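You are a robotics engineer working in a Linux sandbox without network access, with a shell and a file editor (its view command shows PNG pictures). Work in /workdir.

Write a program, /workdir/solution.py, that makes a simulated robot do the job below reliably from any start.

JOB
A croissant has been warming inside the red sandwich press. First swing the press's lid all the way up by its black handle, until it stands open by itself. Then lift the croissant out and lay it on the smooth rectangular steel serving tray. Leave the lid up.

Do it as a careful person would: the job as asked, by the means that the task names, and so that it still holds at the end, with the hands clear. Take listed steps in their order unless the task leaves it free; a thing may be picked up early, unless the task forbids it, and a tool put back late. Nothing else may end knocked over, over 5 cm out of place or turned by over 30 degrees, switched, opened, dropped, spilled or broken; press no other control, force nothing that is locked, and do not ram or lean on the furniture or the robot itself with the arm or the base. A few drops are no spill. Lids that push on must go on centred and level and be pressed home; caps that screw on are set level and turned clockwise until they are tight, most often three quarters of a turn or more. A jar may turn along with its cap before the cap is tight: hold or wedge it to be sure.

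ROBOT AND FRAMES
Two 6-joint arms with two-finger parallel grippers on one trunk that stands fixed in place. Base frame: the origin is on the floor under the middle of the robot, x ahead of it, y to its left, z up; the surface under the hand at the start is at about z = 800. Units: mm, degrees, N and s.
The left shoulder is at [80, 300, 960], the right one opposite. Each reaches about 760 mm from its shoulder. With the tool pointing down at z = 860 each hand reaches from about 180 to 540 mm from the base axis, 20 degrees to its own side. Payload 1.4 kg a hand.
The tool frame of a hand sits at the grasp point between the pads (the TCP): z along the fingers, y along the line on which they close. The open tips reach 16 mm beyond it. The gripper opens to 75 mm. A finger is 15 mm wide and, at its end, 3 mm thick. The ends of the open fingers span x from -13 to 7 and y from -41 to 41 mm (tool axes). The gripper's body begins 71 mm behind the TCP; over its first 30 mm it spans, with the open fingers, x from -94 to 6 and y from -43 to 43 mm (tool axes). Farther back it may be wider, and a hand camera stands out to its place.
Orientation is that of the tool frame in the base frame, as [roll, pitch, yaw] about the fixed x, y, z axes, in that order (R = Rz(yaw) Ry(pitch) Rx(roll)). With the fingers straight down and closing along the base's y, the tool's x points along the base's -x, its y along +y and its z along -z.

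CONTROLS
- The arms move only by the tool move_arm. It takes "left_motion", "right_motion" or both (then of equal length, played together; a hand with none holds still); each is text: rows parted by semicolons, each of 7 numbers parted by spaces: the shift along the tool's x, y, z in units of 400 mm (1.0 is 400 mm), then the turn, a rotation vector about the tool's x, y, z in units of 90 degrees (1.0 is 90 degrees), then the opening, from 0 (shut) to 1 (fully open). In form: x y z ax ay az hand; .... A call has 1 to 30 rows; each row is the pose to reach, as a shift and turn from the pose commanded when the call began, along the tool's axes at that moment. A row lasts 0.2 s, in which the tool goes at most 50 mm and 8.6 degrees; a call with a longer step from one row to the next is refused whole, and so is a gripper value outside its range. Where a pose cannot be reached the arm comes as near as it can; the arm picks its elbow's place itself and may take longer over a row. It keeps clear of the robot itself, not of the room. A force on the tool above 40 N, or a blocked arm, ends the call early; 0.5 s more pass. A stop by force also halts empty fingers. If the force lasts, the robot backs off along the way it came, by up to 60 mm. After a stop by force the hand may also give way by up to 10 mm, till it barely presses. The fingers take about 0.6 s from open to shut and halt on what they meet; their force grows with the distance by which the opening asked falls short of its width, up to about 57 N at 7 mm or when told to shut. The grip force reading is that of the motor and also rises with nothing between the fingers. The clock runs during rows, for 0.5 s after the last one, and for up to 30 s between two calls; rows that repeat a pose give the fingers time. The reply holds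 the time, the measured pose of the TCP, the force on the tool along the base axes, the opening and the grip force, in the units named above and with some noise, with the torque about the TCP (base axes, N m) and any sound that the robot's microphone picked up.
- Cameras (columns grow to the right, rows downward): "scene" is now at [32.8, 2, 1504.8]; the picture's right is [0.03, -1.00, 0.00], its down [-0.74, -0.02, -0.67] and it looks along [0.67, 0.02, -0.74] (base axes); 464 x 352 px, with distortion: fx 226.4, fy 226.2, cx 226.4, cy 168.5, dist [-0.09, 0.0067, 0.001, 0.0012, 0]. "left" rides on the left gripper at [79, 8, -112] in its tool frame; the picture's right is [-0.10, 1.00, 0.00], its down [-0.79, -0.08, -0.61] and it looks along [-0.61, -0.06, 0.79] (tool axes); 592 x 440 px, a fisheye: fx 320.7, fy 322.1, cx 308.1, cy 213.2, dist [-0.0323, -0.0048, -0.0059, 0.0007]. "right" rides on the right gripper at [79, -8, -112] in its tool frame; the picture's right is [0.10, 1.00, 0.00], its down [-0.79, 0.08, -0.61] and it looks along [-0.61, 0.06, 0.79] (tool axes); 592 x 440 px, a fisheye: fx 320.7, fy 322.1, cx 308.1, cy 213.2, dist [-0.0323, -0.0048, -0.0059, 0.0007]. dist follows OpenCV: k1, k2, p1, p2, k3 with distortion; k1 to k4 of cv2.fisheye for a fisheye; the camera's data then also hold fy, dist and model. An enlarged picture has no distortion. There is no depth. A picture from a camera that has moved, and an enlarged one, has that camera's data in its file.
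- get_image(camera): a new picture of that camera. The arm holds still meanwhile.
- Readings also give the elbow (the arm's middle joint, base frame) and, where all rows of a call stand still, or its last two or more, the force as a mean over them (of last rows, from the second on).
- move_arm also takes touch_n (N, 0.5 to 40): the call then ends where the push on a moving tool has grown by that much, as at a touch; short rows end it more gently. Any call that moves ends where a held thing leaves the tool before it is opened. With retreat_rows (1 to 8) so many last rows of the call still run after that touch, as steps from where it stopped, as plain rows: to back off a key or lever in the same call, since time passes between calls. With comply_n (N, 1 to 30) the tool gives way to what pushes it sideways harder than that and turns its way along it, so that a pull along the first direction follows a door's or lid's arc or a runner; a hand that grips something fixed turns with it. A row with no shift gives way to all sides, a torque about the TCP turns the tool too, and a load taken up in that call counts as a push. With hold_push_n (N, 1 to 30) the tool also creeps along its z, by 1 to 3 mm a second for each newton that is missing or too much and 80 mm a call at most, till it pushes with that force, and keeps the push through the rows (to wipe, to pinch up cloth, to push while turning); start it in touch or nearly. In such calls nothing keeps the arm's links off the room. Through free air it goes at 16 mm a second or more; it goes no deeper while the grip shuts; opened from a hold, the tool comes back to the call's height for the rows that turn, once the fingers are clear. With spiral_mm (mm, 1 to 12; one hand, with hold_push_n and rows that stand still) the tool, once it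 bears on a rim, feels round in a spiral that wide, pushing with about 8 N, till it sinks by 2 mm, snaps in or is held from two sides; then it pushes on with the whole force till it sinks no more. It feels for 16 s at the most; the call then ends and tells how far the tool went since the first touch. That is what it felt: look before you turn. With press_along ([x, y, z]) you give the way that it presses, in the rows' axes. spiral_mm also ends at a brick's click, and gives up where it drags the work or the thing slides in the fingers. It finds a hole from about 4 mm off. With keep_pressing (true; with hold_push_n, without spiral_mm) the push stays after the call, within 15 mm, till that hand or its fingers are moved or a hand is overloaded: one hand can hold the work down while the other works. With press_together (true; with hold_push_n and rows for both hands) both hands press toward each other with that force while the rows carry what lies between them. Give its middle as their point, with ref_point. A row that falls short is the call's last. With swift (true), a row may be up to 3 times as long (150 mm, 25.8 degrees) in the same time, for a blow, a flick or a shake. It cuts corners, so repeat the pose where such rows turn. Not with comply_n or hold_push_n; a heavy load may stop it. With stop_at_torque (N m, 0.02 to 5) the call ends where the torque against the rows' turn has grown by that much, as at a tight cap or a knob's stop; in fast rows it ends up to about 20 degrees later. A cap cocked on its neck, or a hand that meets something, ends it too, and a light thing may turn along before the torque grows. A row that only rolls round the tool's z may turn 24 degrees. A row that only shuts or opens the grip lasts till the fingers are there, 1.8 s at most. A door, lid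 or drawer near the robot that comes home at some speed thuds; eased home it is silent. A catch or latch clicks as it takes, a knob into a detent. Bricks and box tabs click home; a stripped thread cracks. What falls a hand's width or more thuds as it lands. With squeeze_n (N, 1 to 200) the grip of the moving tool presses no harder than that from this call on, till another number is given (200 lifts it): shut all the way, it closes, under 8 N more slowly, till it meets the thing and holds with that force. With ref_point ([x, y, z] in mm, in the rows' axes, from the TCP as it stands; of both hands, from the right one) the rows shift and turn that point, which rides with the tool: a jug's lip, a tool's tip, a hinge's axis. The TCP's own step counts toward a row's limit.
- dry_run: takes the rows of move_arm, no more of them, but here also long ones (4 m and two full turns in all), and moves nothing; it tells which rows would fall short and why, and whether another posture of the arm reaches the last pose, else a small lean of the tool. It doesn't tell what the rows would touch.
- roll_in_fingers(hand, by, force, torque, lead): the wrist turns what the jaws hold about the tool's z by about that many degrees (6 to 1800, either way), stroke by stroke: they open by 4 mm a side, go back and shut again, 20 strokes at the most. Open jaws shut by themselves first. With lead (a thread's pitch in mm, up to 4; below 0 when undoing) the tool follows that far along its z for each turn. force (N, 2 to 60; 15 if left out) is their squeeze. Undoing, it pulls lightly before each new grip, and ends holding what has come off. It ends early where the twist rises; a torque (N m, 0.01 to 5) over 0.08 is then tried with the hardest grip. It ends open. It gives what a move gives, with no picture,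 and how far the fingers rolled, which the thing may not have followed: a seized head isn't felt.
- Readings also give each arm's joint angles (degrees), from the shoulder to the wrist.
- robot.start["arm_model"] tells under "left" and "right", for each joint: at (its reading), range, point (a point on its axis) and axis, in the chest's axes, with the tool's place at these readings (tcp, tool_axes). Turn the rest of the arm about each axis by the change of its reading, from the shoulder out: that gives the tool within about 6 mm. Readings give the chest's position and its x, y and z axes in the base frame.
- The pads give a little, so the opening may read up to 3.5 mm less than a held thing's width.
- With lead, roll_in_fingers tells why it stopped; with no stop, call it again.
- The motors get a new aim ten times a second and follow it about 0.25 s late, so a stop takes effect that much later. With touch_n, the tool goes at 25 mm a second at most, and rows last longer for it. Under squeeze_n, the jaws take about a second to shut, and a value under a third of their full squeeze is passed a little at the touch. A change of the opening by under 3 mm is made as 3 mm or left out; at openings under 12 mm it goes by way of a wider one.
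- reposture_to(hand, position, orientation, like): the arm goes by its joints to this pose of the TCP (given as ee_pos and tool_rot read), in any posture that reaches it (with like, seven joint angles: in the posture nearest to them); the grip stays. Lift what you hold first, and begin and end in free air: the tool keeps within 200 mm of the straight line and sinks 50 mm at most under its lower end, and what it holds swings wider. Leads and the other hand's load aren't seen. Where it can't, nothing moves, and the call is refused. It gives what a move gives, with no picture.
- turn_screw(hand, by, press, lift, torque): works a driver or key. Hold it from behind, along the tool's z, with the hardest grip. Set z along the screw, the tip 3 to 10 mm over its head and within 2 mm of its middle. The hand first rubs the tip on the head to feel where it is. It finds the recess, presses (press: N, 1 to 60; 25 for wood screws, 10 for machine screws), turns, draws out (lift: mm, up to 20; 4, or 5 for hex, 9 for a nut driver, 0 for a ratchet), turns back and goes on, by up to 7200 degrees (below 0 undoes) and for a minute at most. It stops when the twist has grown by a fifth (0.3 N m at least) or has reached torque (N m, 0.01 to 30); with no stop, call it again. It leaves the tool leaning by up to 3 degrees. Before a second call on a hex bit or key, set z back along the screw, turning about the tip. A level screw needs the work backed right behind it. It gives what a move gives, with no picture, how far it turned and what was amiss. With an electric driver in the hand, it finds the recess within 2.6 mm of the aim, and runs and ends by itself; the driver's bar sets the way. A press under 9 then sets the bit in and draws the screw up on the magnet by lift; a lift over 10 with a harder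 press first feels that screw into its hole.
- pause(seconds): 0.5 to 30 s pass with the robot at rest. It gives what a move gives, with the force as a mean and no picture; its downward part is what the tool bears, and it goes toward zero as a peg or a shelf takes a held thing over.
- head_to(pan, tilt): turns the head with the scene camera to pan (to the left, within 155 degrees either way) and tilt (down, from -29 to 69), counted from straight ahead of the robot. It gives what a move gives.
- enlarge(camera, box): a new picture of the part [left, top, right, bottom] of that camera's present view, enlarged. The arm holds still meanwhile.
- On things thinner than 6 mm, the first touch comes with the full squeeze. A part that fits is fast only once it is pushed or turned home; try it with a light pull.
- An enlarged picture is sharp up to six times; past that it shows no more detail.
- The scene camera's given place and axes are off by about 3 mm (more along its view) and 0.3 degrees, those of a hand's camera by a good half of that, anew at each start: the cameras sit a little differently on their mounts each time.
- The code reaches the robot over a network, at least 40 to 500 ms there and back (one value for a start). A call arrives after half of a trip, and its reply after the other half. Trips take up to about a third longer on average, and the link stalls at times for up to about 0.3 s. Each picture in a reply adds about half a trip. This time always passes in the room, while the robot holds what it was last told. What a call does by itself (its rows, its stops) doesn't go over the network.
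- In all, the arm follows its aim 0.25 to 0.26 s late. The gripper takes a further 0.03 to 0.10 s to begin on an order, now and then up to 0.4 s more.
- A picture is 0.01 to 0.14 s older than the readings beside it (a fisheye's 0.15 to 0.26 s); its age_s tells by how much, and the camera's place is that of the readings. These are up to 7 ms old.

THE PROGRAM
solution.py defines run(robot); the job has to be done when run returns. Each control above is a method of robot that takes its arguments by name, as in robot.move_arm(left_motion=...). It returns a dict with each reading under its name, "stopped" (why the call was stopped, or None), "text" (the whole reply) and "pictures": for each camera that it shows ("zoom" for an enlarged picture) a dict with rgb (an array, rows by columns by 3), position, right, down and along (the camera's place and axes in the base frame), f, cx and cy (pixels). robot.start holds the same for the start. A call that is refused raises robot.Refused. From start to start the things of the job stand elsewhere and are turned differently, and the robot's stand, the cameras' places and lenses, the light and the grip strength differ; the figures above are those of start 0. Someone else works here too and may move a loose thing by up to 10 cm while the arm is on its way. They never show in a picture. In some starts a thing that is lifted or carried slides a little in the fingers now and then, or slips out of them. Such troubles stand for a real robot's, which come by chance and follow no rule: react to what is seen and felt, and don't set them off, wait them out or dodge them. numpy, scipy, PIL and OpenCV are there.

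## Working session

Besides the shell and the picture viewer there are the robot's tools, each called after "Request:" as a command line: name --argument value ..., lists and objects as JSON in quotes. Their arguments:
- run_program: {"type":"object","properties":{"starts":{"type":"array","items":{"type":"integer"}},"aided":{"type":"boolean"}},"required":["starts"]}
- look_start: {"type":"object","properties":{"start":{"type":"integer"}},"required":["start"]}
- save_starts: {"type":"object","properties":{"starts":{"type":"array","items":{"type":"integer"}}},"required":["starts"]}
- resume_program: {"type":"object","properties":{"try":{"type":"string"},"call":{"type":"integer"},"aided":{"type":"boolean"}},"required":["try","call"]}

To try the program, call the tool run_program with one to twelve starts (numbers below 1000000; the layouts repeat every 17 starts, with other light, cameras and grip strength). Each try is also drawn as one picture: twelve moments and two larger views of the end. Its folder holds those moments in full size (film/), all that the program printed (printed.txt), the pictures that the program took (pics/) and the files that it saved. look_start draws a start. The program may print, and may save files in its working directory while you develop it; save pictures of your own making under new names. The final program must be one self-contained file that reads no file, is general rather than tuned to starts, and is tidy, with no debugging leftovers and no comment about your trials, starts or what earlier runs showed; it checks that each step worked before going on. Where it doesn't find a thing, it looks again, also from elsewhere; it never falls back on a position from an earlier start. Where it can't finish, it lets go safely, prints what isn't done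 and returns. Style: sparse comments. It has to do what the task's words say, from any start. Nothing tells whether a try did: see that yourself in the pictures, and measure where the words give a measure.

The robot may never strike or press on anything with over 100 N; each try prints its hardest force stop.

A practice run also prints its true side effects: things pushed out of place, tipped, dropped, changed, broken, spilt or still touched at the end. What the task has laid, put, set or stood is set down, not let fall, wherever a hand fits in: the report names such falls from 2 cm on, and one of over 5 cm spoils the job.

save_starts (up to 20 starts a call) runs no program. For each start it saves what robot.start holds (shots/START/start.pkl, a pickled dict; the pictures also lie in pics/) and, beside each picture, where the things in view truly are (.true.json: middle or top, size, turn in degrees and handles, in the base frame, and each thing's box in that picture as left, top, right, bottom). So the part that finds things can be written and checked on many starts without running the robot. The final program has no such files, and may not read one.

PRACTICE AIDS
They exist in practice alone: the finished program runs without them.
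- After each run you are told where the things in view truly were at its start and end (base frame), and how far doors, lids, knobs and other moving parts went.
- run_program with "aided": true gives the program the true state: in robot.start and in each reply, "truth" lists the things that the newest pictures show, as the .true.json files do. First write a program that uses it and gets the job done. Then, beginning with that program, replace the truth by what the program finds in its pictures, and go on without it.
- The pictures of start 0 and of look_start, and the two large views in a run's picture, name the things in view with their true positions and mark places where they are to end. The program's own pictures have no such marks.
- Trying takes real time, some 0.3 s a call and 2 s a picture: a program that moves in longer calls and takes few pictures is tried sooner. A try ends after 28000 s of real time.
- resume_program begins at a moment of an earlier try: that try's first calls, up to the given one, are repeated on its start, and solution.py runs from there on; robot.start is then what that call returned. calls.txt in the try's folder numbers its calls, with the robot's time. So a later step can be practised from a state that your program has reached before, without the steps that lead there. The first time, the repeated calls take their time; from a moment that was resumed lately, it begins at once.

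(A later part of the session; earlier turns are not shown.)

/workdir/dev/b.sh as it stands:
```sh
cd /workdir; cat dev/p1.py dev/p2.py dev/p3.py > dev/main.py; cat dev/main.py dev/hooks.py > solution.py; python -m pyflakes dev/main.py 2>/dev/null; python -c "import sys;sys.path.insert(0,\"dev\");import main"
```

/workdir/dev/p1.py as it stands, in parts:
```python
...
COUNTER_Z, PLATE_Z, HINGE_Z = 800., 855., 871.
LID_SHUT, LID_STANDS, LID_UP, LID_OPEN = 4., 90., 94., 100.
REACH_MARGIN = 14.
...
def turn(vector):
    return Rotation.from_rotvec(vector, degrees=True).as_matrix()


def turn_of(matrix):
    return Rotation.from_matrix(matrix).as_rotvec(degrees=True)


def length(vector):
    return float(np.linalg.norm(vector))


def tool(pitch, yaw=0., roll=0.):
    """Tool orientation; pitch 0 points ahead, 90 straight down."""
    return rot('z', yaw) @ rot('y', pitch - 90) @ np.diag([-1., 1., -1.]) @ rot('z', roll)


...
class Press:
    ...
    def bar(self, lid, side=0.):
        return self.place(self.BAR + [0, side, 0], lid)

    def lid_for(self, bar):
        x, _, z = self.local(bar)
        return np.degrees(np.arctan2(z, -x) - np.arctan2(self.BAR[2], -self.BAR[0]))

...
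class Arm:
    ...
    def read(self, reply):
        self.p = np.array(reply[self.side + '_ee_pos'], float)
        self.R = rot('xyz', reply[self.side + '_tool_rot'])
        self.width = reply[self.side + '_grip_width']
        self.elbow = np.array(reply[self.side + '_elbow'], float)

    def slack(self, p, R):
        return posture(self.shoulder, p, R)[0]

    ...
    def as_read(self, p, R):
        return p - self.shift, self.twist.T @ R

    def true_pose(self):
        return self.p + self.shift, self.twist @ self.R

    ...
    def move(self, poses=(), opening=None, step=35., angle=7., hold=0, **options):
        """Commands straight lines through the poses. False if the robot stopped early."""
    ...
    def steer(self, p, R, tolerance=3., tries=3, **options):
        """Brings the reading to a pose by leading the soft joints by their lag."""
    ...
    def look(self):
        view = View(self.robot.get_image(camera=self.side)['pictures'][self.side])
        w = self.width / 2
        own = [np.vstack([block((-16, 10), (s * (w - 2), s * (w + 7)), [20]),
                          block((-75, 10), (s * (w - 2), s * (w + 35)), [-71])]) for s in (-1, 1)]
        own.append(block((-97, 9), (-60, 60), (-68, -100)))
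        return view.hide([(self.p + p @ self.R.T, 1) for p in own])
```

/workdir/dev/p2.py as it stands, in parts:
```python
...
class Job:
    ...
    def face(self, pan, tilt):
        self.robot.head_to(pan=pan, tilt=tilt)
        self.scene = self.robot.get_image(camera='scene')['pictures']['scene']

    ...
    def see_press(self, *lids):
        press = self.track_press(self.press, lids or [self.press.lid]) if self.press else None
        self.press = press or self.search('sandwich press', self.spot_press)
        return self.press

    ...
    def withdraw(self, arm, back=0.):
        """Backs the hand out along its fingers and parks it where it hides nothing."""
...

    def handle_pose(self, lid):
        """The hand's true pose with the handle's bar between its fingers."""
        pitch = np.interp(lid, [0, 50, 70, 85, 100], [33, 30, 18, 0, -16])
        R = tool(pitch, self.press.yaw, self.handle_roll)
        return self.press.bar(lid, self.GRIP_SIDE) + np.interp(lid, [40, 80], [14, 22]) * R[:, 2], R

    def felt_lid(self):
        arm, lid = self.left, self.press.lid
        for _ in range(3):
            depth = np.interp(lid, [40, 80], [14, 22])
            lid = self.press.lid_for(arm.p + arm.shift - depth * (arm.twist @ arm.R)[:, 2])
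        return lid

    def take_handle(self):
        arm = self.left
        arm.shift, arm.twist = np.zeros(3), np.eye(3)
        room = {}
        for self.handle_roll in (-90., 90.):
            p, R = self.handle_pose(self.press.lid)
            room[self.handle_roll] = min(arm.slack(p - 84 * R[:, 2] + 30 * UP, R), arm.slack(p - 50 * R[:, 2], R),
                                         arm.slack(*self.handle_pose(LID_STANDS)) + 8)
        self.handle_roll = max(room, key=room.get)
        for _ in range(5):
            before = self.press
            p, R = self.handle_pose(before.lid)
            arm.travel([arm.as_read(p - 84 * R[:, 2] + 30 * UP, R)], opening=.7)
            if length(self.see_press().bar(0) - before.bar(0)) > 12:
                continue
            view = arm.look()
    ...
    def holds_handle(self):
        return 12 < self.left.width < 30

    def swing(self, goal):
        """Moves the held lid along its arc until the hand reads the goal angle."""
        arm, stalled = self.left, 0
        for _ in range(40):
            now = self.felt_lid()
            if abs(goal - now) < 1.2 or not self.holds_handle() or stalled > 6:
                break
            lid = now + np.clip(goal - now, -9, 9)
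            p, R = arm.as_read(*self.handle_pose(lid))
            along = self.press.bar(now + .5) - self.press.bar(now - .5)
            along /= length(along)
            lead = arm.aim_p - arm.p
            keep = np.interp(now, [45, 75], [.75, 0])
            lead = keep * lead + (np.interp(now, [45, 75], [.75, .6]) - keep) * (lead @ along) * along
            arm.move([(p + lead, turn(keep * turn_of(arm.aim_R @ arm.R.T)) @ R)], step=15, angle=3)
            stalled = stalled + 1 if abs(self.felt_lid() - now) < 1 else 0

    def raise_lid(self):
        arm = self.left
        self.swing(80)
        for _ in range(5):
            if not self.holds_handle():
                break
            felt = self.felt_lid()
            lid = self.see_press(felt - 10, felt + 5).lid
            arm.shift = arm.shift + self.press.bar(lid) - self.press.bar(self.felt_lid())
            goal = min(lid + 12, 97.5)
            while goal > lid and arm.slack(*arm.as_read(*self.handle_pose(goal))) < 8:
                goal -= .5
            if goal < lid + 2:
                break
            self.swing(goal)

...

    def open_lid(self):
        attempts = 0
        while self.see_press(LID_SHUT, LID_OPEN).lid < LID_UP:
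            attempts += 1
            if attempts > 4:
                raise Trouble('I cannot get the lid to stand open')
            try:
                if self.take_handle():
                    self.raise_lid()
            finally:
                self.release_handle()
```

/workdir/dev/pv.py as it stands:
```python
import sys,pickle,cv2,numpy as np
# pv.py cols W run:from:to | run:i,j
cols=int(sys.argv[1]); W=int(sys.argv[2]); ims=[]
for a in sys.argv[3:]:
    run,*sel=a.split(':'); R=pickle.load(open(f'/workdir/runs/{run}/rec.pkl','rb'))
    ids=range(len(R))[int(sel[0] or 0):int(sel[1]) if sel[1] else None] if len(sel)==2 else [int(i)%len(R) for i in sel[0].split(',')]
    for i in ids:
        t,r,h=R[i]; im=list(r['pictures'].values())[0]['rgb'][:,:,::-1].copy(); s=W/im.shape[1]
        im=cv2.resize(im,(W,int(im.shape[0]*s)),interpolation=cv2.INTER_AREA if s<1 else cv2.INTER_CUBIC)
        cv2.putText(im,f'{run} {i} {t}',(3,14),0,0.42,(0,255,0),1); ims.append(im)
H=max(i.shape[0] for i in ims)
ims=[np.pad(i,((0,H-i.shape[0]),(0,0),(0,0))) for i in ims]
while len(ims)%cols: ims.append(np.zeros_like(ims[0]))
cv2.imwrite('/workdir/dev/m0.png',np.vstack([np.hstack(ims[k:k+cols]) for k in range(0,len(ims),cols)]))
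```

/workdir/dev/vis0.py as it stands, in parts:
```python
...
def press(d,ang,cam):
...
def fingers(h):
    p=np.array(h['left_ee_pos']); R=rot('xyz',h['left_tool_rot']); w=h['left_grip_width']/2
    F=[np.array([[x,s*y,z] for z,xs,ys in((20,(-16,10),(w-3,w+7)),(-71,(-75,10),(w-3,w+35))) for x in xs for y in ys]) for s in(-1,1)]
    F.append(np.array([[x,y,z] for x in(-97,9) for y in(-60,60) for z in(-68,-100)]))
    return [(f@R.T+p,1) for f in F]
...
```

```bash
cd /workdir && cut -c1-170 runs/014_start104/log.txt | tail -n +18; python - <<'E'
import pickle
R=pickle.load(open('runs/014_start104/rec.pkl','rb'))
ids=[i for i,r in enumerate(R) if 'left' in r[1]['pictures'] and i>7]
import os; os.system('python dev/pv.py 4 400 014_start104:'+','.join(map(str,ids)))
E
```

```text
    match_hand [ -2.9   7.  -11.3] [ 1.9  1.4 -1.5] 0.94
l <genexpr>.steer t16 p [401.1 221.8 942.4] lead [-0.9  1.1 -3.8] [0.  0.3 0.2] F [-1.  1.  2.] w 53.0 sl 32  
l <genexpr>.steer t17 p [398.9 223.3 935.8] lead [-0.7  1.  -3.4] [0.1 0.3 0.1] F [ 0. -1.  2.] w 53.0 sl 30  
l <genexpr>.steer t18 p [438.7 222.7 905.2] lead [2.7 1.1 3.3] [ 0.  -0.6 -0.3] F [-5. -0.  2.] w 53.0 sl 41  
l <genexpr>.steer t19 p [442.9 224.  909.7] lead [1.6 0.4 3.7] [-0.  -0.6 -0.2] F [-3. -1. -1.] w 53.0 sl 42  
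l do.take_handle t20 p [442.8 224.  909.5] lead [1.7 0.4 3.9] [-0.  -0.7 -0.2] F [-2.  0. -1.] w 20.7 sl 42  
  pic 8 <module>.do
l do.swing t22 p [445.7 222.7 932.1] lead [ 6.5  0.9 27. ] [-0.1 -4.9 -0.1] F [ 11.  -2. -12.] w 20.7 sl 44  
l do.swing t23 p [449.5 224.1 952. ] lead [13.6 -0.2 47. ] [-0.1 -8.6 -0.4] F [ 12.  -3. -11.] w 20.7 sl 45  
l do.swing t24 p [454.2 224.5 966.2] lead [22.  -1.4 66.7] [ -0.3 -12.6  -0.7] F [  4.  -3. -12.] w 20.7 sl 46  
l do.swing t26 p [459.  224.3 978.2] lead [29.9 -2.2 83.2] [ -0.3 -16.5  -0.9] F [-4.  0. -8.] w 20.7 sl 47  
l do.swing t27 p [ 473.4  226.3 1004.6] lead [27.7 -4.7 80.8] [ -0.8 -16.4  -1. ] F [-11.   1.  -6.] w 20.6 sl 47  
l do.swing t28 p [ 493.4  225.3 1037.8] lead [21.8 -5.7 70.7] [ -1.2 -13.8  -1.3] F [-8.  1. -7.] w 20.4 sl 47  
l do.swing t29 p [ 515.3  225.1 1065.6] lead [19.7 -6.3 65.7] [ -1.5 -12.4  -1.4] F [-8.  0. -6.] w 20.2 sl 46  
l do.swing t30 p [ 516.8  225.  1067.6] lead [18.  -6.6 61.4] [ -1.8 -11.9  -1.4] F [-7.  1. -7.] w 20.2 sl 46  
l do.swing t31 p [ 516.7  225.5 1067.5] lead [16.9 -7.4 58.4] [ -1.9 -11.5  -1.5] F [-4. -1. -4.] w 20.2 sl 45  
l do.swing t32 p [ 516.6  225.1 1067.4] lead [16.1 -7.6 56.2] [ -2.  -11.2  -1.5] F [-3. -0. -3.] w 20.2 sl 45  
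  pic 9 <module>.do ('ess plate', [734.0, 190.0, 871.0], 37.5) ('croissant', [570.0, 192.0, 874.0], '')
l do.swing t33 p [ 542.5  225.4 1092.3] lead [17.1 -8.1 54.1] [ -2.1 -10.9  -1.4] F [-14.   1.  -8.] w 20.1 sl 45  
l do.swing t34 p [ 577.7  223.9 1118.9] lead [13.2 -7.  47.7] [-2.  -9.6 -1.1] F [-9.  2. -4.] w 19.7 sl 46  
l do.swing t36 p [ 619.6  223.7 1142. ] lead [10.7 -4.7 35.5] [-1.6 -7.6 -0.7] F [-11.   1.  -4.] w 19.4 sl 47  
l do.swing t37 p [ 667.4  224.6 1160. ] lead [ 7.8 -3.5 20.9] [-1.  -4.9 -0.4] F [-12.   1.  -4.] w 19.0 sl 49  
l do.swing t38 p [ 715.   224.1 1174. ] lead [ 5.6 -1.9  8.8] [-0.4 -2.8 -0.3] F [-12.   2.  -2.] w 18.5 sl 49  
  pic 10 <module>.do ('ess plate', [734.0, 190.0, 871.0], 79.1)
  pic 11 see_press.track_press
    match_press [728.4 189.6  -0.8  78.4] 0.79
l raise_lid.swing t40 p [ 764.   224.3 1181.6] lead [ 2.1 -2.2  4.7] [ 0.  -2.1 -0.7] F [-12.   0.  -3.] w 18.2 sl 23  
l raise_lid.swing t41 p [ 776.9  223.9 1182.9] lead [ 1.9 -2.   3.6] [ 0.2 -2.1 -0.7] F [-11.   0.  -2.] w 18.0 sl 16  
  pic 12 see_press.track_press ('ess plate', [734.0, 190.0, 871.0], 90.5)
    match_press [729.  189.8  -1.   89.4] 0.85
l raise_lid.swing t42 p [ 788.9  225.3 1182.7] lead [ 0.1 -3.5  3.6] [ 0.2 -1.7 -0.8] F [-16.   1.  -4.] w 18.0 sl 7  
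  pic 13 see_press.track_press ('ess plate', [734.0, 190.0, 871.0], 92.7)
    match_press [730.  189.8  -1.   92. ] 0.86
  pic 14 <module>.do
l do.swing t44 p [ 747.3  223.8 1181.6] lead [-5.5 -1.1  1.4] [-0.2  1.4 -0.4] F [14. -1.  3.] w 17.9 sl 37  
l do.swing t46 p [ 702.1  223.2 1168.9] lead [-6.5  0.3  4.5] [-0.2  0.9 -0.2] F [14.  0.  2.] w 17.7 sl 51  
l do.swing t47 p [ 686.8  224.1 1162.2] lead [-7.4 -0.3  5.8] [-0.2  0.8 -0.2] F [10. -0.  1.] w 17.5 sl 50  
  pic 15 <module>.do ('ess plate', [734.0, 190.0, 871.0], 72.1)
pitch 13.39399226246121 felt 72.41519758908137
l do.swing t49 p [ 642.7  224.3 1140.7] lead [-8.4  0.3 11. ] [-0.2 -0.2  0.1] F [ 8. -1.  0.] w 17.3 sl 49  
l do.swing t50 p [ 625.6  224.7 1130.2] lead [-8.5  0.3 16.5] [-0.2 -0.8  0.1] F [ 8. -1. -2.] w 17.2 sl 49  
  pic 16 <module>.do ('ess plate', [734.0, 190.0, 871.0], 59.1) ('croissant', [569.0, 192.0, 874.0], '')
pitch 23.3877661745344 felt 59.65814435320301
l do.swing t51 p [ 598.7  227.9 1124.4] lead [-25.3  -2.1  -0.6] [ 0.   4.6 -1.4] F [17. -2. -4.] w 17.0 sl 48  
l do.swing t53 p [ 568.8  231.3 1121.6] lead [-30.2  -6.2 -23.2] [-0.   8.4 -2.5] F [16. -1. -2.] w 16.8 sl 48  
l do.swing t54 p [ 565.8  230.6 1118.4] lead [-35.2  -8.3 -36.3] [-0.1 11.3 -3.2] F [ 9. -1. -6.] w 16.8 sl 48  
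l do.swing t54 p [ 565.5  230.5 1117.9] lead [-39.   -9.7 -45.1] [-0.2 13.3 -3.7] F [ 8. -1. -7.] w 16.8 sl 49  
l do.swing t55 p [ 565.2  230.6 1117.8] lead [-41.6 -10.8 -51.1] [-0.2 14.6 -4. ] F [16. -2. -3.] w 16.8 sl 49  
  pic 17 <module>.do ('ess plate', [692.0, 202.0, 871.0], 55.7) ('croissant', [527.0, 198.0, 874.0], '')
pitch 22.986629575402787 felt 48.76863341351928
l do.swing t57 p [ 547.6  231.1 1111.2] lead [-46.5 -11.6 -67.8] [-0.1 18.2 -3.9] F [16. -1. -3.] w 16.8 sl 48  
l do.swing t58 p [ 542.9  230.6 1107.2] lead [-57.1 -12.4 -91. ] [-0.1 23.2 -4.2] F [14.  0.  0.] w 16.8 sl 48  
l do.swing t59 p [ 541.9  230.6 1105.5] lead [ -67.8  -13.2 -111.8] [-0.1 27.2 -4.4] F [15. -1.  1.] w 16.8 sl 48  
l do.swing t60 p [ 539.4  230.4 1103. ] lead [ -74.4  -13.5 -126.3] [-0.1 30.7 -4.6] F [13.  1.  3.] w 16.8 sl 48  
l do.swing t61 p [ 538.8  230.7 1101.9] lead [ -80.9  -14.  -138.8] [-0.2 33.4 -4.7] F [11. -0.  4.] w 16.8 sl 47  
  pic 18 <module>.do ('ess plate', [685.0, 202.0, 871.0], 50.8) ('croissant', [521.0, 199.0, 874.0], '')
pitch 19.18903079837841 felt 43.08230731881149
```

View /workdir/dev/m0.png

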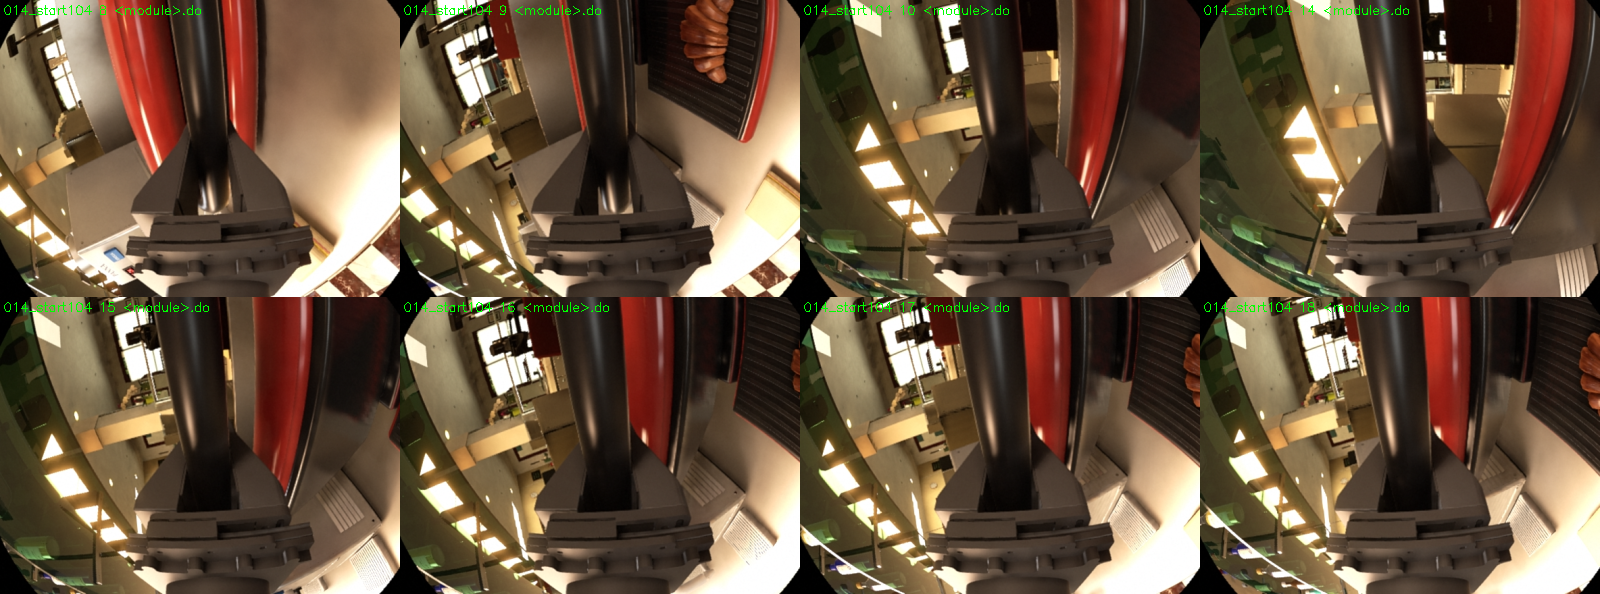

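```bash
cd /workdir && python - <<'E'
s=open('dev/p2.py').read()
a=s.index("    def handle_pose"); b=s.index("    def felt_lid")
s=s[:a]+'''    def handle_pose(self, lid, closing=False):
        """The hand's true pose with the handle's bar between its fingers. A closing hand stays square to the lid."""
        pitch = min(90 - lid, 80) if closing else np.interp(lid, [0, 50, 70, 85, 100], [33, 30, 18, 0, -16])
        R = tool(pitch, self.press.yaw, self.handle_roll)
        return self.press.bar(lid, self.GRIP_SIDE) + self.grip_depth(lid, closing) * R[:, 2], R

    @staticmethod
    def grip_depth(lid, closing):
        """The bar creeps into the jaws as it turns in them."""
        return 30. if closing else np.interp(lid, [40, 80], [14, 22])

'''+s[b:]
a=s.index("    def felt_lid"); b=s.index("    def take_handle")
s=s[:a]+'''    def felt_lid(self, closing=False):
        p, R = self.left.true_pose()
        lid = self.press.lid
        for _ in range(3):
            lid = self.press.lid_for(p - self.grip_depth(lid, closing) * R[:, 2])
        return lid

'''+s[b:]
a=s.index("    def swing"); b=s.index("    def open_lid")
s=s[:a]+'''    def swing(self, goal, closing=False):
        """Moves the held lid along its arc until the hand reads the goal angle or stops following."""
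        arm, stalled = self.left, 0
        for _ in range(40):
            now = self.felt_lid(closing)
            along = self.press.bar(now + .5) - self.press.bar(now - .5)
            along /= length(along)
            lead = arm.aim_p - arm.p
            if abs(goal - now) < 1.2 or not self.holds_handle() or stalled > 6 or lead @ along < -20:
                break
            p, R = arm.as_read(*self.handle_pose(now + np.clip(goal - now, -9, 9), closing))
            keep = np.interp(now, [45, 75], [.75, 0])
            lead = keep * lead + (np.interp(now, [45, 75], [.75, .6]) - keep) * (lead @ along) * along
            moved = arm.move([(p + lead, turn(keep * turn_of(arm.aim_R @ arm.R.T)) @ R)], step=15, angle=3)
            if not moved or abs(self.felt_lid(closing) - now) < 1:
                stalled += 1 if moved else 3

    def raise_lid(self):
        arm, regripped = self.left, False
        self.swing(80)
        for _ in range(8):
            if not self.holds_handle():
                break
            felt = self.felt_lid()
            lid = self.see_press(felt - 10, felt + 5).lid
            arm.shift = arm.shift + self.press.bar(lid) - self.press.bar(self.felt_lid())
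            goal = min(lid + 12, 97.5)
            while goal > lid and arm.slack(*arm.as_read(*self.handle_pose(goal))) < 8:
                goal -= .5
            if goal >= lid + 2:
                self.swing(goal)
            elif LID_BALANCES < lid < LID_UP and not regripped:
                # At full stretch, a new grip nearer the fingertips takes the lid the rest of the way.
                arm.move(opening=.45, hold=2)
                arm.steer(arm.p - 30 * arm.R[:, 2], arm.R, tries=1, step=15)
                arm.move(opening=0, hold=2)
                regripped = True
            else:
                break

    def release_handle(self):
        """A lid that would fall is lowered first."""
        if self.holds_handle() and self.press.lid < LID_BALANCES:
            self.swing(LID_SHUT + 1, closing=True)
        self.left.move(opening=.65, hold=4)
        self.withdraw(self.left, 85)

'''+s[b:]
s=s.replace("arm.slack(*self.handle_pose(LID_STANDS)) + 8","arm.slack(*self.handle_pose(90)) + 8")
open('dev/p2.py','w').write(s)
s=open('dev/p1.py').read()
s=s.replace("LID_SHUT, LID_STANDS, LID_UP, LID_OPEN = 4., 90., 94., 100.","LID_SHUT, LID_BALANCES, LID_UP, LID_OPEN = 4., 85., 94., 100.")
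open('dev/p1.py','w').write(s)
E
sh dev/b.sh
cat >> solution.py <<'E'
def do(s):
    s.withdraw(s.right); s.withdraw(s.left); s.face(0,49); s.see_press(4,100); a=s.left
    s.take_handle()
    s.swing(78); s.see_press(80); a.look()
    s.release_handle()
    s.open_lid()
Job.do=do
E
sed -i 's/(\*self.handle_pose(goal))) < 8/(*self.handle_pose(goal))) < 26/' solution.py
```

```text
(no output)
```

Request:
run_program --starts '[104,109]' --aided true

```text
start 104: the program ran to its end; ended at 102 s after 73 calls; force stops 0; side effects: none; picture: runs/015_start104/film.png
truly, at the start (base frame, mm): sandwich press plate middle [595.0, 190.0, 903.0], turned to 4.3 degrees (shut 0.0, open 100.0); wholemeal croissant middle [567.0, 190.0, 869.0]; serving tray middle [455.0, -155.0, 807.0], turned 116.0 degrees; ham and cheese sandwich middle [390.0, 430.0, 815.0]; syrup bottle middle [520.0, -370.0, 920.0], turned -180.0 degrees; sandwich press switch middle [479.0, 80.0, 828.0], turned to -7.0 degrees (shut -7.0, open 7.0); sandwich press middle [616.0, 190.0, 834.0], turned -90.0 degrees
truly, at the end (base frame, mm): sandwich press plate middle [780.0, 189.0, 1006.0], turned to 100.0 degrees (shut 0.0, open 100.0); wholemeal croissant middle [569.0, 191.0, 873.0]; serving tray middle [455.0, -155.0, 807.0], turned 116.0 degrees; ham and cheese sandwich middle [390.0, 430.0, 815.0]; syrup bottle middle [520.0, -370.0, 920.0], turned -180.0 degrees; sandwich press switch middle [478.0, 82.0, 828.0], turned to -7.0 degrees (shut -7.0, open 7.0); sandwich press middle [616.0, 190.0, 834.0], turned -90.0 degrees; cream key middle [615.0, 565.0, 1085.0], slid to -0.0 (shut 0.0, open 4.0)
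truly, parts that move: sandwich press plate turns from 0 (shut) to 100 (open) degrees: 4.3 at the start, 3.9 to 100 on the way, 100 at the end; sandwich press switch turns from -7 (shut) to 7 (open) degrees: -7 at the start, -7 to -7 on the way, -7 at the end; cream key slides from 0 (shut) to 4 (open) mm: -0 at the start, -0 to -0 on the way, -0 at the end; cream well lid turns from 0 (shut) to 88 (open) degrees: -0 at the start, -0 to -0 on the way, -0 at the end
Done: the lid stands open and the croissant lies on the tray.

start 109: the program ran to its end; ended at 114 s after 72 calls; force stops 0; side effects: none; picture: runs/015_start109/film.png
truly, at the start (base frame, mm): sandwich press plate middle [595.0, 140.0, 903.0], turned to 4.3 degrees (shut 0.0, open 100.0); wholemeal croissant middle [567.0, 140.0, 869.0]; serving tray middle [405.0, -181.0, 807.0], turned 1.0 degrees; ham and cheese sandwich middle [390.0, 380.0, 815.0]; syrup bottle middle [520.0, -420.0, 920.0], turned -180.0 degrees; sandwich press switch middle [479.0, 30.0, 828.0], turned to -7.0 degrees (shut -7.0, open 7.0); sandwich press middle [616.0, 140.0, 834.0], turned -90.0 degrees; cream key middle [615.0, 515.0, 1085.0], slid to -0.0 (shut 0.0, open 4.0)
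truly, at the end (base frame, mm): sandwich press plate middle [781.0, 138.0, 1006.0], turned to 100.0 degrees (shut 0.0, open 100.0); wholemeal croissant middle [571.0, 143.0, 873.0]; serving tray middle [405.0, -181.0, 807.0], turned 1.0 degrees; ham and cheese sandwich middle [390.0, 380.0, 815.0]; syrup bottle middle [520.0, -420.0, 920.0], turned -180.0 degrees; cream key middle [615.0, 515.0, 1085.0], slid to -0.0 (shut 0.0, open 4.0); sandwich press switch middle [479.0, 35.0, 828.0], turned to -7.0 degrees (shut -7.0, open 7.0)
truly, parts that move: sandwich press plate turns from 0 (shut) to 100 (open) degrees: 4.3 at the start, 4.1 to 100 on the way, 100 at the end; sandwich press switch turns from -7 (shut) to 7 (open) degrees: -7 at the start, -7 to -7 on the way, -7 at the end; cream key slides from 0 (shut) to 4 (open) mm: -0 at the start, -0 to -0 on the way, -0 at the end; cream well lid turns from 0 (shut) to 88 (open) degrees: -0 at the start, -0 to -0 on the way, -0 at the end
Done: the lid stands open and the croissant lies on the tray.
```

```bash
cd /workdir && grep -n 'release_handle\|raise_lid\|ess plate\|match_press' runs/015_start104/log.txt | sed 's/(.croissant.*//' | cut -c1-150 | tail -n +5; echo; grep -n 'release_handle\|raise_lid\|ess plate' runs/015_start109/log.txt | sed 's/(.croissant.*//' | cut -c1-150 | awk 'NR<18 || NR>26'
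```

```text
16:    match_press [726.4 189.6  -0.1   4.2] 0.97
34:  pic 8 see_press.track_press ('ess plate', [733.0, 190.0, 871.0], 76.7) 
35:    match_press [726.5 190.   -0.4  75.9] 0.79
37:l release_handle.swing t37 p [ 660.7  224.5 1150.9] lead [-4.7 -0.7 -3.8] [-0.3  1.7 -0. ] F [ 8. -3.  4.] w 18.5 sl 50  
38:l release_handle.swing t39 p [ 616.9  224.4 1125.6] lead [-4.8 -0.4  0.2] [-0.3  0.8 -0.1] F [ 4. -1.  2.] w 18.2 sl 68  
39:l release_handle.swing t40 p [ 572.5  222.7 1090.5] lead [-2.4  1.5  7.4] [-0.5 -0.8 -0.2] F [ 8. -4.  4.] w 17.9 sl 80  
40:l release_handle.swing t42 p [ 534.7  223.3 1052.7] lead [-5.5  2.4 12.4] [ 0.  -0.7  0. ] F [ 8. -3.  0.] w 17.7 sl 88  
41:l release_handle.swing t44 p [ 497.   222.9 1010.6] lead [-5.8  3.8 17.1] [ 0.6 -1.1  0. ] F [ 4. -1. -7.] w 17.9 sl 80  
42:l release_handle.swing t45 p [474.9 221.1 980.3] lead [-14.2   6.9   2.6] [ 1.2  2.7 -0.1] F [ 9. -3. -2.] w 18.4 sl 73  
43:l release_handle.swing t46 p [452.3 222.4 940. ] lead [-13.5   8.1  -2. ] [ 1.9  3.3 -0.4] F [-1. -0. -4.] w 18.7 sl 68  
44:l release_handle.swing t48 p [439.5 223.3 896.8] lead [-12.4   8.1  -4.6] [ 2.2  3.2 -1. ] F [ 2. -2. -0.] w 18.9 sl 75  
45:l release_handle.swing t49 p [439.1 223.  890.2] lead [-12.2   8.5  -6.9] [ 2.5  3.1 -1.4] F [-1. -2.  2.] w 18.7 sl 79  
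46:l do.release_handle t50 p [430.3 227.7 886.7] lead [-3.4  3.8 -3.4] [ 1.1  1.  -0.2] F [-1. -0.  1.] w 48.6 sl 79  
47:l release_handle.withdraw t52 p [412.8 232.9 960.3] lead [0.5 0.9 6.8] [ 0.2 -1.  -0.1] F [ 0.  1. -2.] w 48.6 sl 44  
49:  pic 10 see_press.track_press ('ess plate', [733.0, 190.0, 871.0], 3.9) 
50:    match_press [728.7 190.2  -0.4   3.2] 0.96
53:    match_press [725.5 189.5  -0.1   3.8] 0.97
58:    match_press [725.5 189.6  -0.1   3.6] 0.97
65:l raise_lid.swing t72 p [444.5 228.6 933.6] lead [ 6.7 -3.  24.2] [ 0.4 -4.2 -0.8] F [ 11.  -1. -10.] w 20.9 sl 46  
66:l raise_lid.swing t74 p [450.3 227.4 958.9] lead [12.3 -2.5 39.2] [ 0.3 -7.6 -1.1] F [  2.  -0. -11.] w 21.1 sl 47  
67:l raise_lid.swing t75 p [455.5 228.7 973.9] lead [21.4 -3.5 59.6] [  0.1 -11.9  -1.4] F [ -2.  -1. -11.] w 21.1 sl 49  
68:l raise_lid.swing t76 p [467.3 229.3 997.9] lead [23.8 -4.8 65.4] [ -0.1 -13.6  -1.4] F [-10.   1.  -6.] w 21.1 sl 49  
69:l raise_lid.swing t77 p [ 490.2  229.3 1038.4] lead [16.2 -5.9 52. ] [ -0.4 -10.5  -1.8] F [-10.   1.  -6.] w 20.7 sl 49  
70:l raise_lid.swing t78 p [ 516.9  229.2 1071.9] lead [11.8 -6.6 44.8] [-0.5 -8.6 -1.8] F [-8.  1. -6.] w 20.6 sl 49  
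71:l raise_lid.swing t80 p [ 548.1  229.6 1100.3] lead [ 9.9 -7.6 40.4] [-0.7 -7.5 -1.9] F [-11.  -1.  -8.] w 20.4 sl 49  
72:l raise_lid.swing t81 p [ 585.3  228.  1127.3] lead [ 8.  -6.5 34. ] [-0.8 -6.8 -1.8] F [-1.  0. -1.] w 20.1 sl 49  
73:l raise_lid.swing t82 p [ 629.6  228.8 1148.4] lead [ 6.4 -5.3 24.6] [-0.8 -5.1 -1.2] F [-10.   1.  -7.] w 19.7 sl 50  
74:l raise_lid.swing t84 p [ 677.   227.4 1165.4] lead [ 5.4 -2.1 14. ] [-0.5 -3.4 -0.8] F [-13.   2.  -6.] w 19.4 sl 50  
75:l raise_lid.swing t86 p [ 712.7  229.1 1174.9] lead [ 4.6 -2.6  6.7] [-0.2 -2.  -0.5] F [-7.  1. -2.] w 19.0 sl 51  
76:  pic 15 see_press.track_press ('ess plate', [734.0, 190.0, 871.0], 79.3) 
77:    match_press [728.5 190.1  -0.5  78.8] 0.79
78:l raise_lid.swing t87 p [ 761.3  230.  1181.7] lead [ 1.7 -3.2  4.9] [-0.1 -1.7 -0.7] F [-11.   0.  -3.] w 18.7 sl 26  
79:  pic 16 see_press.track_press ('ess plate', [734.0, 190.0, 871.0], 88.4)
80:    match_press [730.2 190.1  -0.7  88. ] 0.83
81:l open_lid.raise_lid t89 p [ 761.2  228.6 1188.4] lead [ 1.8 -1.8 -1.8] [-0.  -0.1 -0.6] F [-2.  0.  1.] w 33.7 sl 26  
82:l raise_lid.steer t90 p [ 736.2  229.2 1178.6] lead [-4.  -1.9  6.8] [-0.1 -0.6 -0.1] F [11. -0.  2.] w 33.7 sl 53  
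83:l open_lid.raise_lid t92 p [ 735.7  228.8 1178.6] lead [-3.5 -1.5  6.8] [-0.1 -0.6 -0.2] F [5. 1. 1.] w 0.0 sl 53  
84:l open_lid.release_handle t94 p [ 735.8  228.9 1178.6] lead [-3.6 -1.6  6.8] [-0.1 -0.6 -0.2] F [4. 0. 0.] w 48.5 sl 53  
85:l release_handle.withdraw t96 p [ 650.2  227.1 1175.5] lead [-2.8 -0.9  4.7] [ 0.  -0.8 -0.1] F [8. 0. 2.] w 48.5 sl 53  
87:  pic 17 see_press.track_press ('ess plate', [734.0, 190.0, 871.0], 100.0) 
88:    match_press [729.6 189.8  -0.7  99.5] 0.85

1:  pic 0 start ('ess plate', [733.0, 140.0, 871.0], 4.3) 
33:  pic 8 see_press.track_press ('ess plate', [735.0, 139.0, 871.0], 77.5) 
36:l release_handle.swing t41 p [ 668.3  188.6 1156.2] lead [ -3.8   1.3 -14.8] [ 1.1  3.2 -0.3] F [ 4. -1.  3.] w 20.5 sl 50  
37:l release_handle.swing t43 p [ 625.9  188.1 1135.6] lead [ -4.3   2.6 -16.7] [1.2 2.9 0.2] F [ 3. -1.  3.] w 20.0 sl 49  
38:l release_handle.swing t45 p [ 584.9  187.3 1106.5] lead [ -2.4   4.7 -17.2] [1.9 2.3 0.2] F [4. 0. 4.] w 19.0 sl 48  
39:l release_handle.swing t46 p [ 544.2  189.4 1064.8] lead [  3.1   4.8 -10.2] [2.3 0.4 0.2] F [-1. -0.  3.] w 18.5 sl 47  
40:l release_handle.swing t48 p [ 508.9  190.  1018.4] lead [ 5.6  5.7 -2.5] [ 1.6 -0.5  0.3] F [ 1. -1.  3.] w 19.5 sl 46  
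41:l release_handle.swing t50 p [477.3 190.3 974.8] lead [ 6.8  6.5 -0.8] [ 1.  -1.1  0.6] F [-2. -2. -1.] w 20.5 sl 45  
42:l release_handle.swing t51 p [453.3 190.4 926.5] lead [8.9 7.4 1.6] [ 1.1 -1.1  0.7] F [-1. -4.  0.] w 21.0 sl 44  
43:l release_handle.swing t53 p [443.  190.3 889.4] lead [ 8.1  8.3 -7.7] [ 1.3 -0.5  0.3] F [-8. -1.  2.] w 21.0 sl 44  
44:l release_handle.swing t54 p [442.2 190.  884.3] lead [ 8.2  9.3 -9.6] [ 1.5 -0.7  0.1] F [-5. -3.  4.] w 21.0 sl 44  
45:l do.release_handle t56 p [441.8 188.6 885.2] lead [  8.6  10.7 -10.5] [ 1.6 -0.7  0.2] F [-2.  0.  1.] w 49.0 sl 44  
46:l release_handle.withdraw t57 p [432.1 202.2 951.9] lead [1.9 1.4 6. ] [ 0.2 -0.7  0.1] F [ 0. -1. -2.] w 49.0 sl 45  
48:  pic 10 see_press.track_press ('ess plate', [735.0, 139.0, 871.0], 4.2) 
64:l raise_lid.swing t80 p [454.5 190.4 924.9] lead [ 7.3 -0.9 23.7] [ 0.3 -3.9 -0.4] F [  9.  -2. -10.] w 20.0 sl 44  
65:l raise_lid.swing t81 p [460.5 191.7 949.1] lead [12.7 -1.6 39.9] [ 0.3 -7.3 -1. ] F [  4.  -4. -10.] w 20.0 sl 45  
66:l raise_lid.swing t83 p [466.6 191.6 968.9] lead [20.7 -2.1 55.2] [  0.4 -10.4  -1.2] F [-1. -2. -8.] w 20.0 sl 47  
77:l raise_lid.swing t96 p [ 763.7  187.1 1179.8] lead [ 4.8  1.1 -9.4] [ 0.9  0.3 -0.3] F [-16.   0.  -3.] w 20.8 sl 27  
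78:  pic 16 see_press.track_press ('ess plate', [736.0, 139.0, 871.0], 88.9)
80:l open_lid.raise_lid t98 p [ 764.   186.9 1179.2] lead [ 4.5  1.3 -8.8] [ 0.9 -0.  -0.4] F [ 0. -0.  0.] w 34.0 sl 27  
81:l raise_lid.steer t100 p [ 739.   188.8 1165.8] lead [-2.4 -0.   4.8] [-0.1 -0.5 -0.2] F [10. -1.  2.] w 33.8 sl 53  
82:l open_lid.raise_lid t102 p [ 738.6  188.4 1165.3] lead [-2.   0.4  5.3] [-0.1 -0.6 -0.1] F [ 6. -1.  0.] w 0.0 sl 53  
83:l open_lid.release_handle t105 p [ 738.7  188.2 1164.8] lead [-2.1  0.6  5.8] [-0.1 -0.6 -0.1] F [-1.  0.  0.] w 49.2 sl 53  
84:l release_handle.withdraw t106 p [ 656.4  192.8 1153.9] lead [-4.1 -0.1  5.8] [-0.1 -1.   0.2] F [ 8. -0.  1.] w 49.2 sl 53  
86:  pic 17 see_press.track_press ('ess plate', [736.0, 139.0, 871.0], 100.0) 
```

```bash
cd /workdir && sh dev/b.sh
cat >> solution.py <<'E'
def do(s):
    s.withdraw(s.right); s.withdraw(s.left); s.face(0,49)
    s.open_lid()
Job.do=do
E
sed -i 's/(\*self.handle_pose(goal))) < 8/(*self.handle_pose(goal))) < 34/' solution.py
```

```text
(no output)
```

Request:
run_program --starts '[104,105]' --aided true

```text
start 104: the program ran to its end; ended at 104 s after 74 calls; force stops 0; side effects: none; picture: runs/016_start104/film.png
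truly, at the start (base frame, mm): sandwich press plate middle [595.0, 190.0, 903.0], turned to 4.3 degrees (shut 0.0, open 100.0); wholemeal croissant middle [567.0, 190.0, 869.0]; serving tray middle [455.0, -155.0, 807.0], turned 116.0 degrees; ham and cheese sandwich middle [390.0, 430.0, 815.0]; syrup bottle middle [520.0, -370.0, 920.0], turned -180.0 degrees; sandwich press switch middle [479.0, 80.0, 828.0], turned to -7.0 degrees (shut -7.0, open 7.0); sandwich press middle [616.0, 190.0, 834.0], turned -90.0 degrees
truly, at the end (base frame, mm): sandwich press plate middle [779.0, 190.0, 1006.0], turned to 100.0 degrees (shut 0.0, open 100.0); wholemeal croissant middle [569.0, 190.0, 873.0]; serving tray middle [455.0, -155.0, 807.0], turned 116.0 degrees; ham and cheese sandwich middle [390.0, 430.0, 815.0]; syrup bottle middle [520.0, -370.0, 920.0], turned -180.0 degrees; sandwich press switch middle [479.0, 80.0, 828.0], turned to -7.0 degrees (shut -7.0, open 7.0); sandwich press middle [616.0, 190.0, 834.0], turned -90.0 degrees; cream key middle [615.0, 565.0, 1085.0], slid to -0.0 (shut 0.0, open 4.0)
truly, parts that move: sandwich press plate turns from 0 (shut) to 100 (open) degrees: 4.3 at the start, 4.1 to 100 on the way, 100 at the end; sandwich press switch turns from -7 (shut) to 7 (open) degrees: -7 at the start, -7 to -7 on the way, -7 at the end; cream key slides from 0 (shut) to 4 (open) mm: -0 at the start, -0 to -0 on the way, -0 at the end; cream well lid turns from 0 (shut) to 88 (open) degrees: -0 at the start, -0 to -0 on the way, -0 at the end
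Done: the lid stands open and the croissant lies on the tray.

start 105: the program ran to its end; ended at 101 s after 68 calls; force stops 0; side effects: none; picture: runs/016_start105/film.png
truly, at the start (base frame, mm): sandwich press plate middle [595.0, 190.0, 903.0], turned to 4.3 degrees (shut 0.0, open 100.0); wholemeal croissant middle [567.0, 190.0, 869.0]; serving tray middle [497.0, -148.0, 807.0], turned -169.0 degrees; ham and cheese sandwich middle [390.0, 430.0, 815.0]; syrup bottle middle [520.0, -370.0, 920.0], turned -180.0 degrees; sandwich press switch middle [479.0, 80.0, 828.0], turned to -7.0 degrees (shut -7.0, open 7.0); sandwich press middle [616.0, 190.0, 834.0], turned -90.0 degrees
truly, at the end (base frame, mm): sandwich press plate middle [779.0, 190.0, 1006.0], turned to 100.0 degrees (shut 0.0, open 100.0); wholemeal croissant middle [569.0, 190.0, 873.0]; serving tray middle [497.0, -148.0, 807.0], turned -169.0 degrees; ham and cheese sandwich middle [390.0, 430.0, 815.0]; syrup bottle middle [520.0, -370.0, 920.0], turned -180.0 degrees; sandwich press switch middle [479.0, 80.0, 828.0], turned to -7.0 degrees (shut -7.0, open 7.0); sandwich press middle [616.0, 190.0, 834.0], turned -90.0 degrees; cream key middle [615.0, 565.0, 1085.0], slid to -0.0 (shut 0.0, open 4.0)
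truly, parts that move: sandwich press plate turns from 0 (shut) to 100 (open) degrees: 4.3 at the start, 3.9 to 100 on the way, 100 at the end; sandwich press switch turns from -7 (shut) to 7 (open) degrees: -7 at the start, -7 to -7 on the way, -7 at the end; cream key slides from 0 (shut) to 4 (open) mm: -0 at the start, -0 to -0 on the way, -0 at the end; cream well lid turns from 0 (shut) to 88 (open) degrees: -0 at the start, -0 to -0 on the way, -0 at the end
Done: the lid stands open and the croissant lies on the tray.
```

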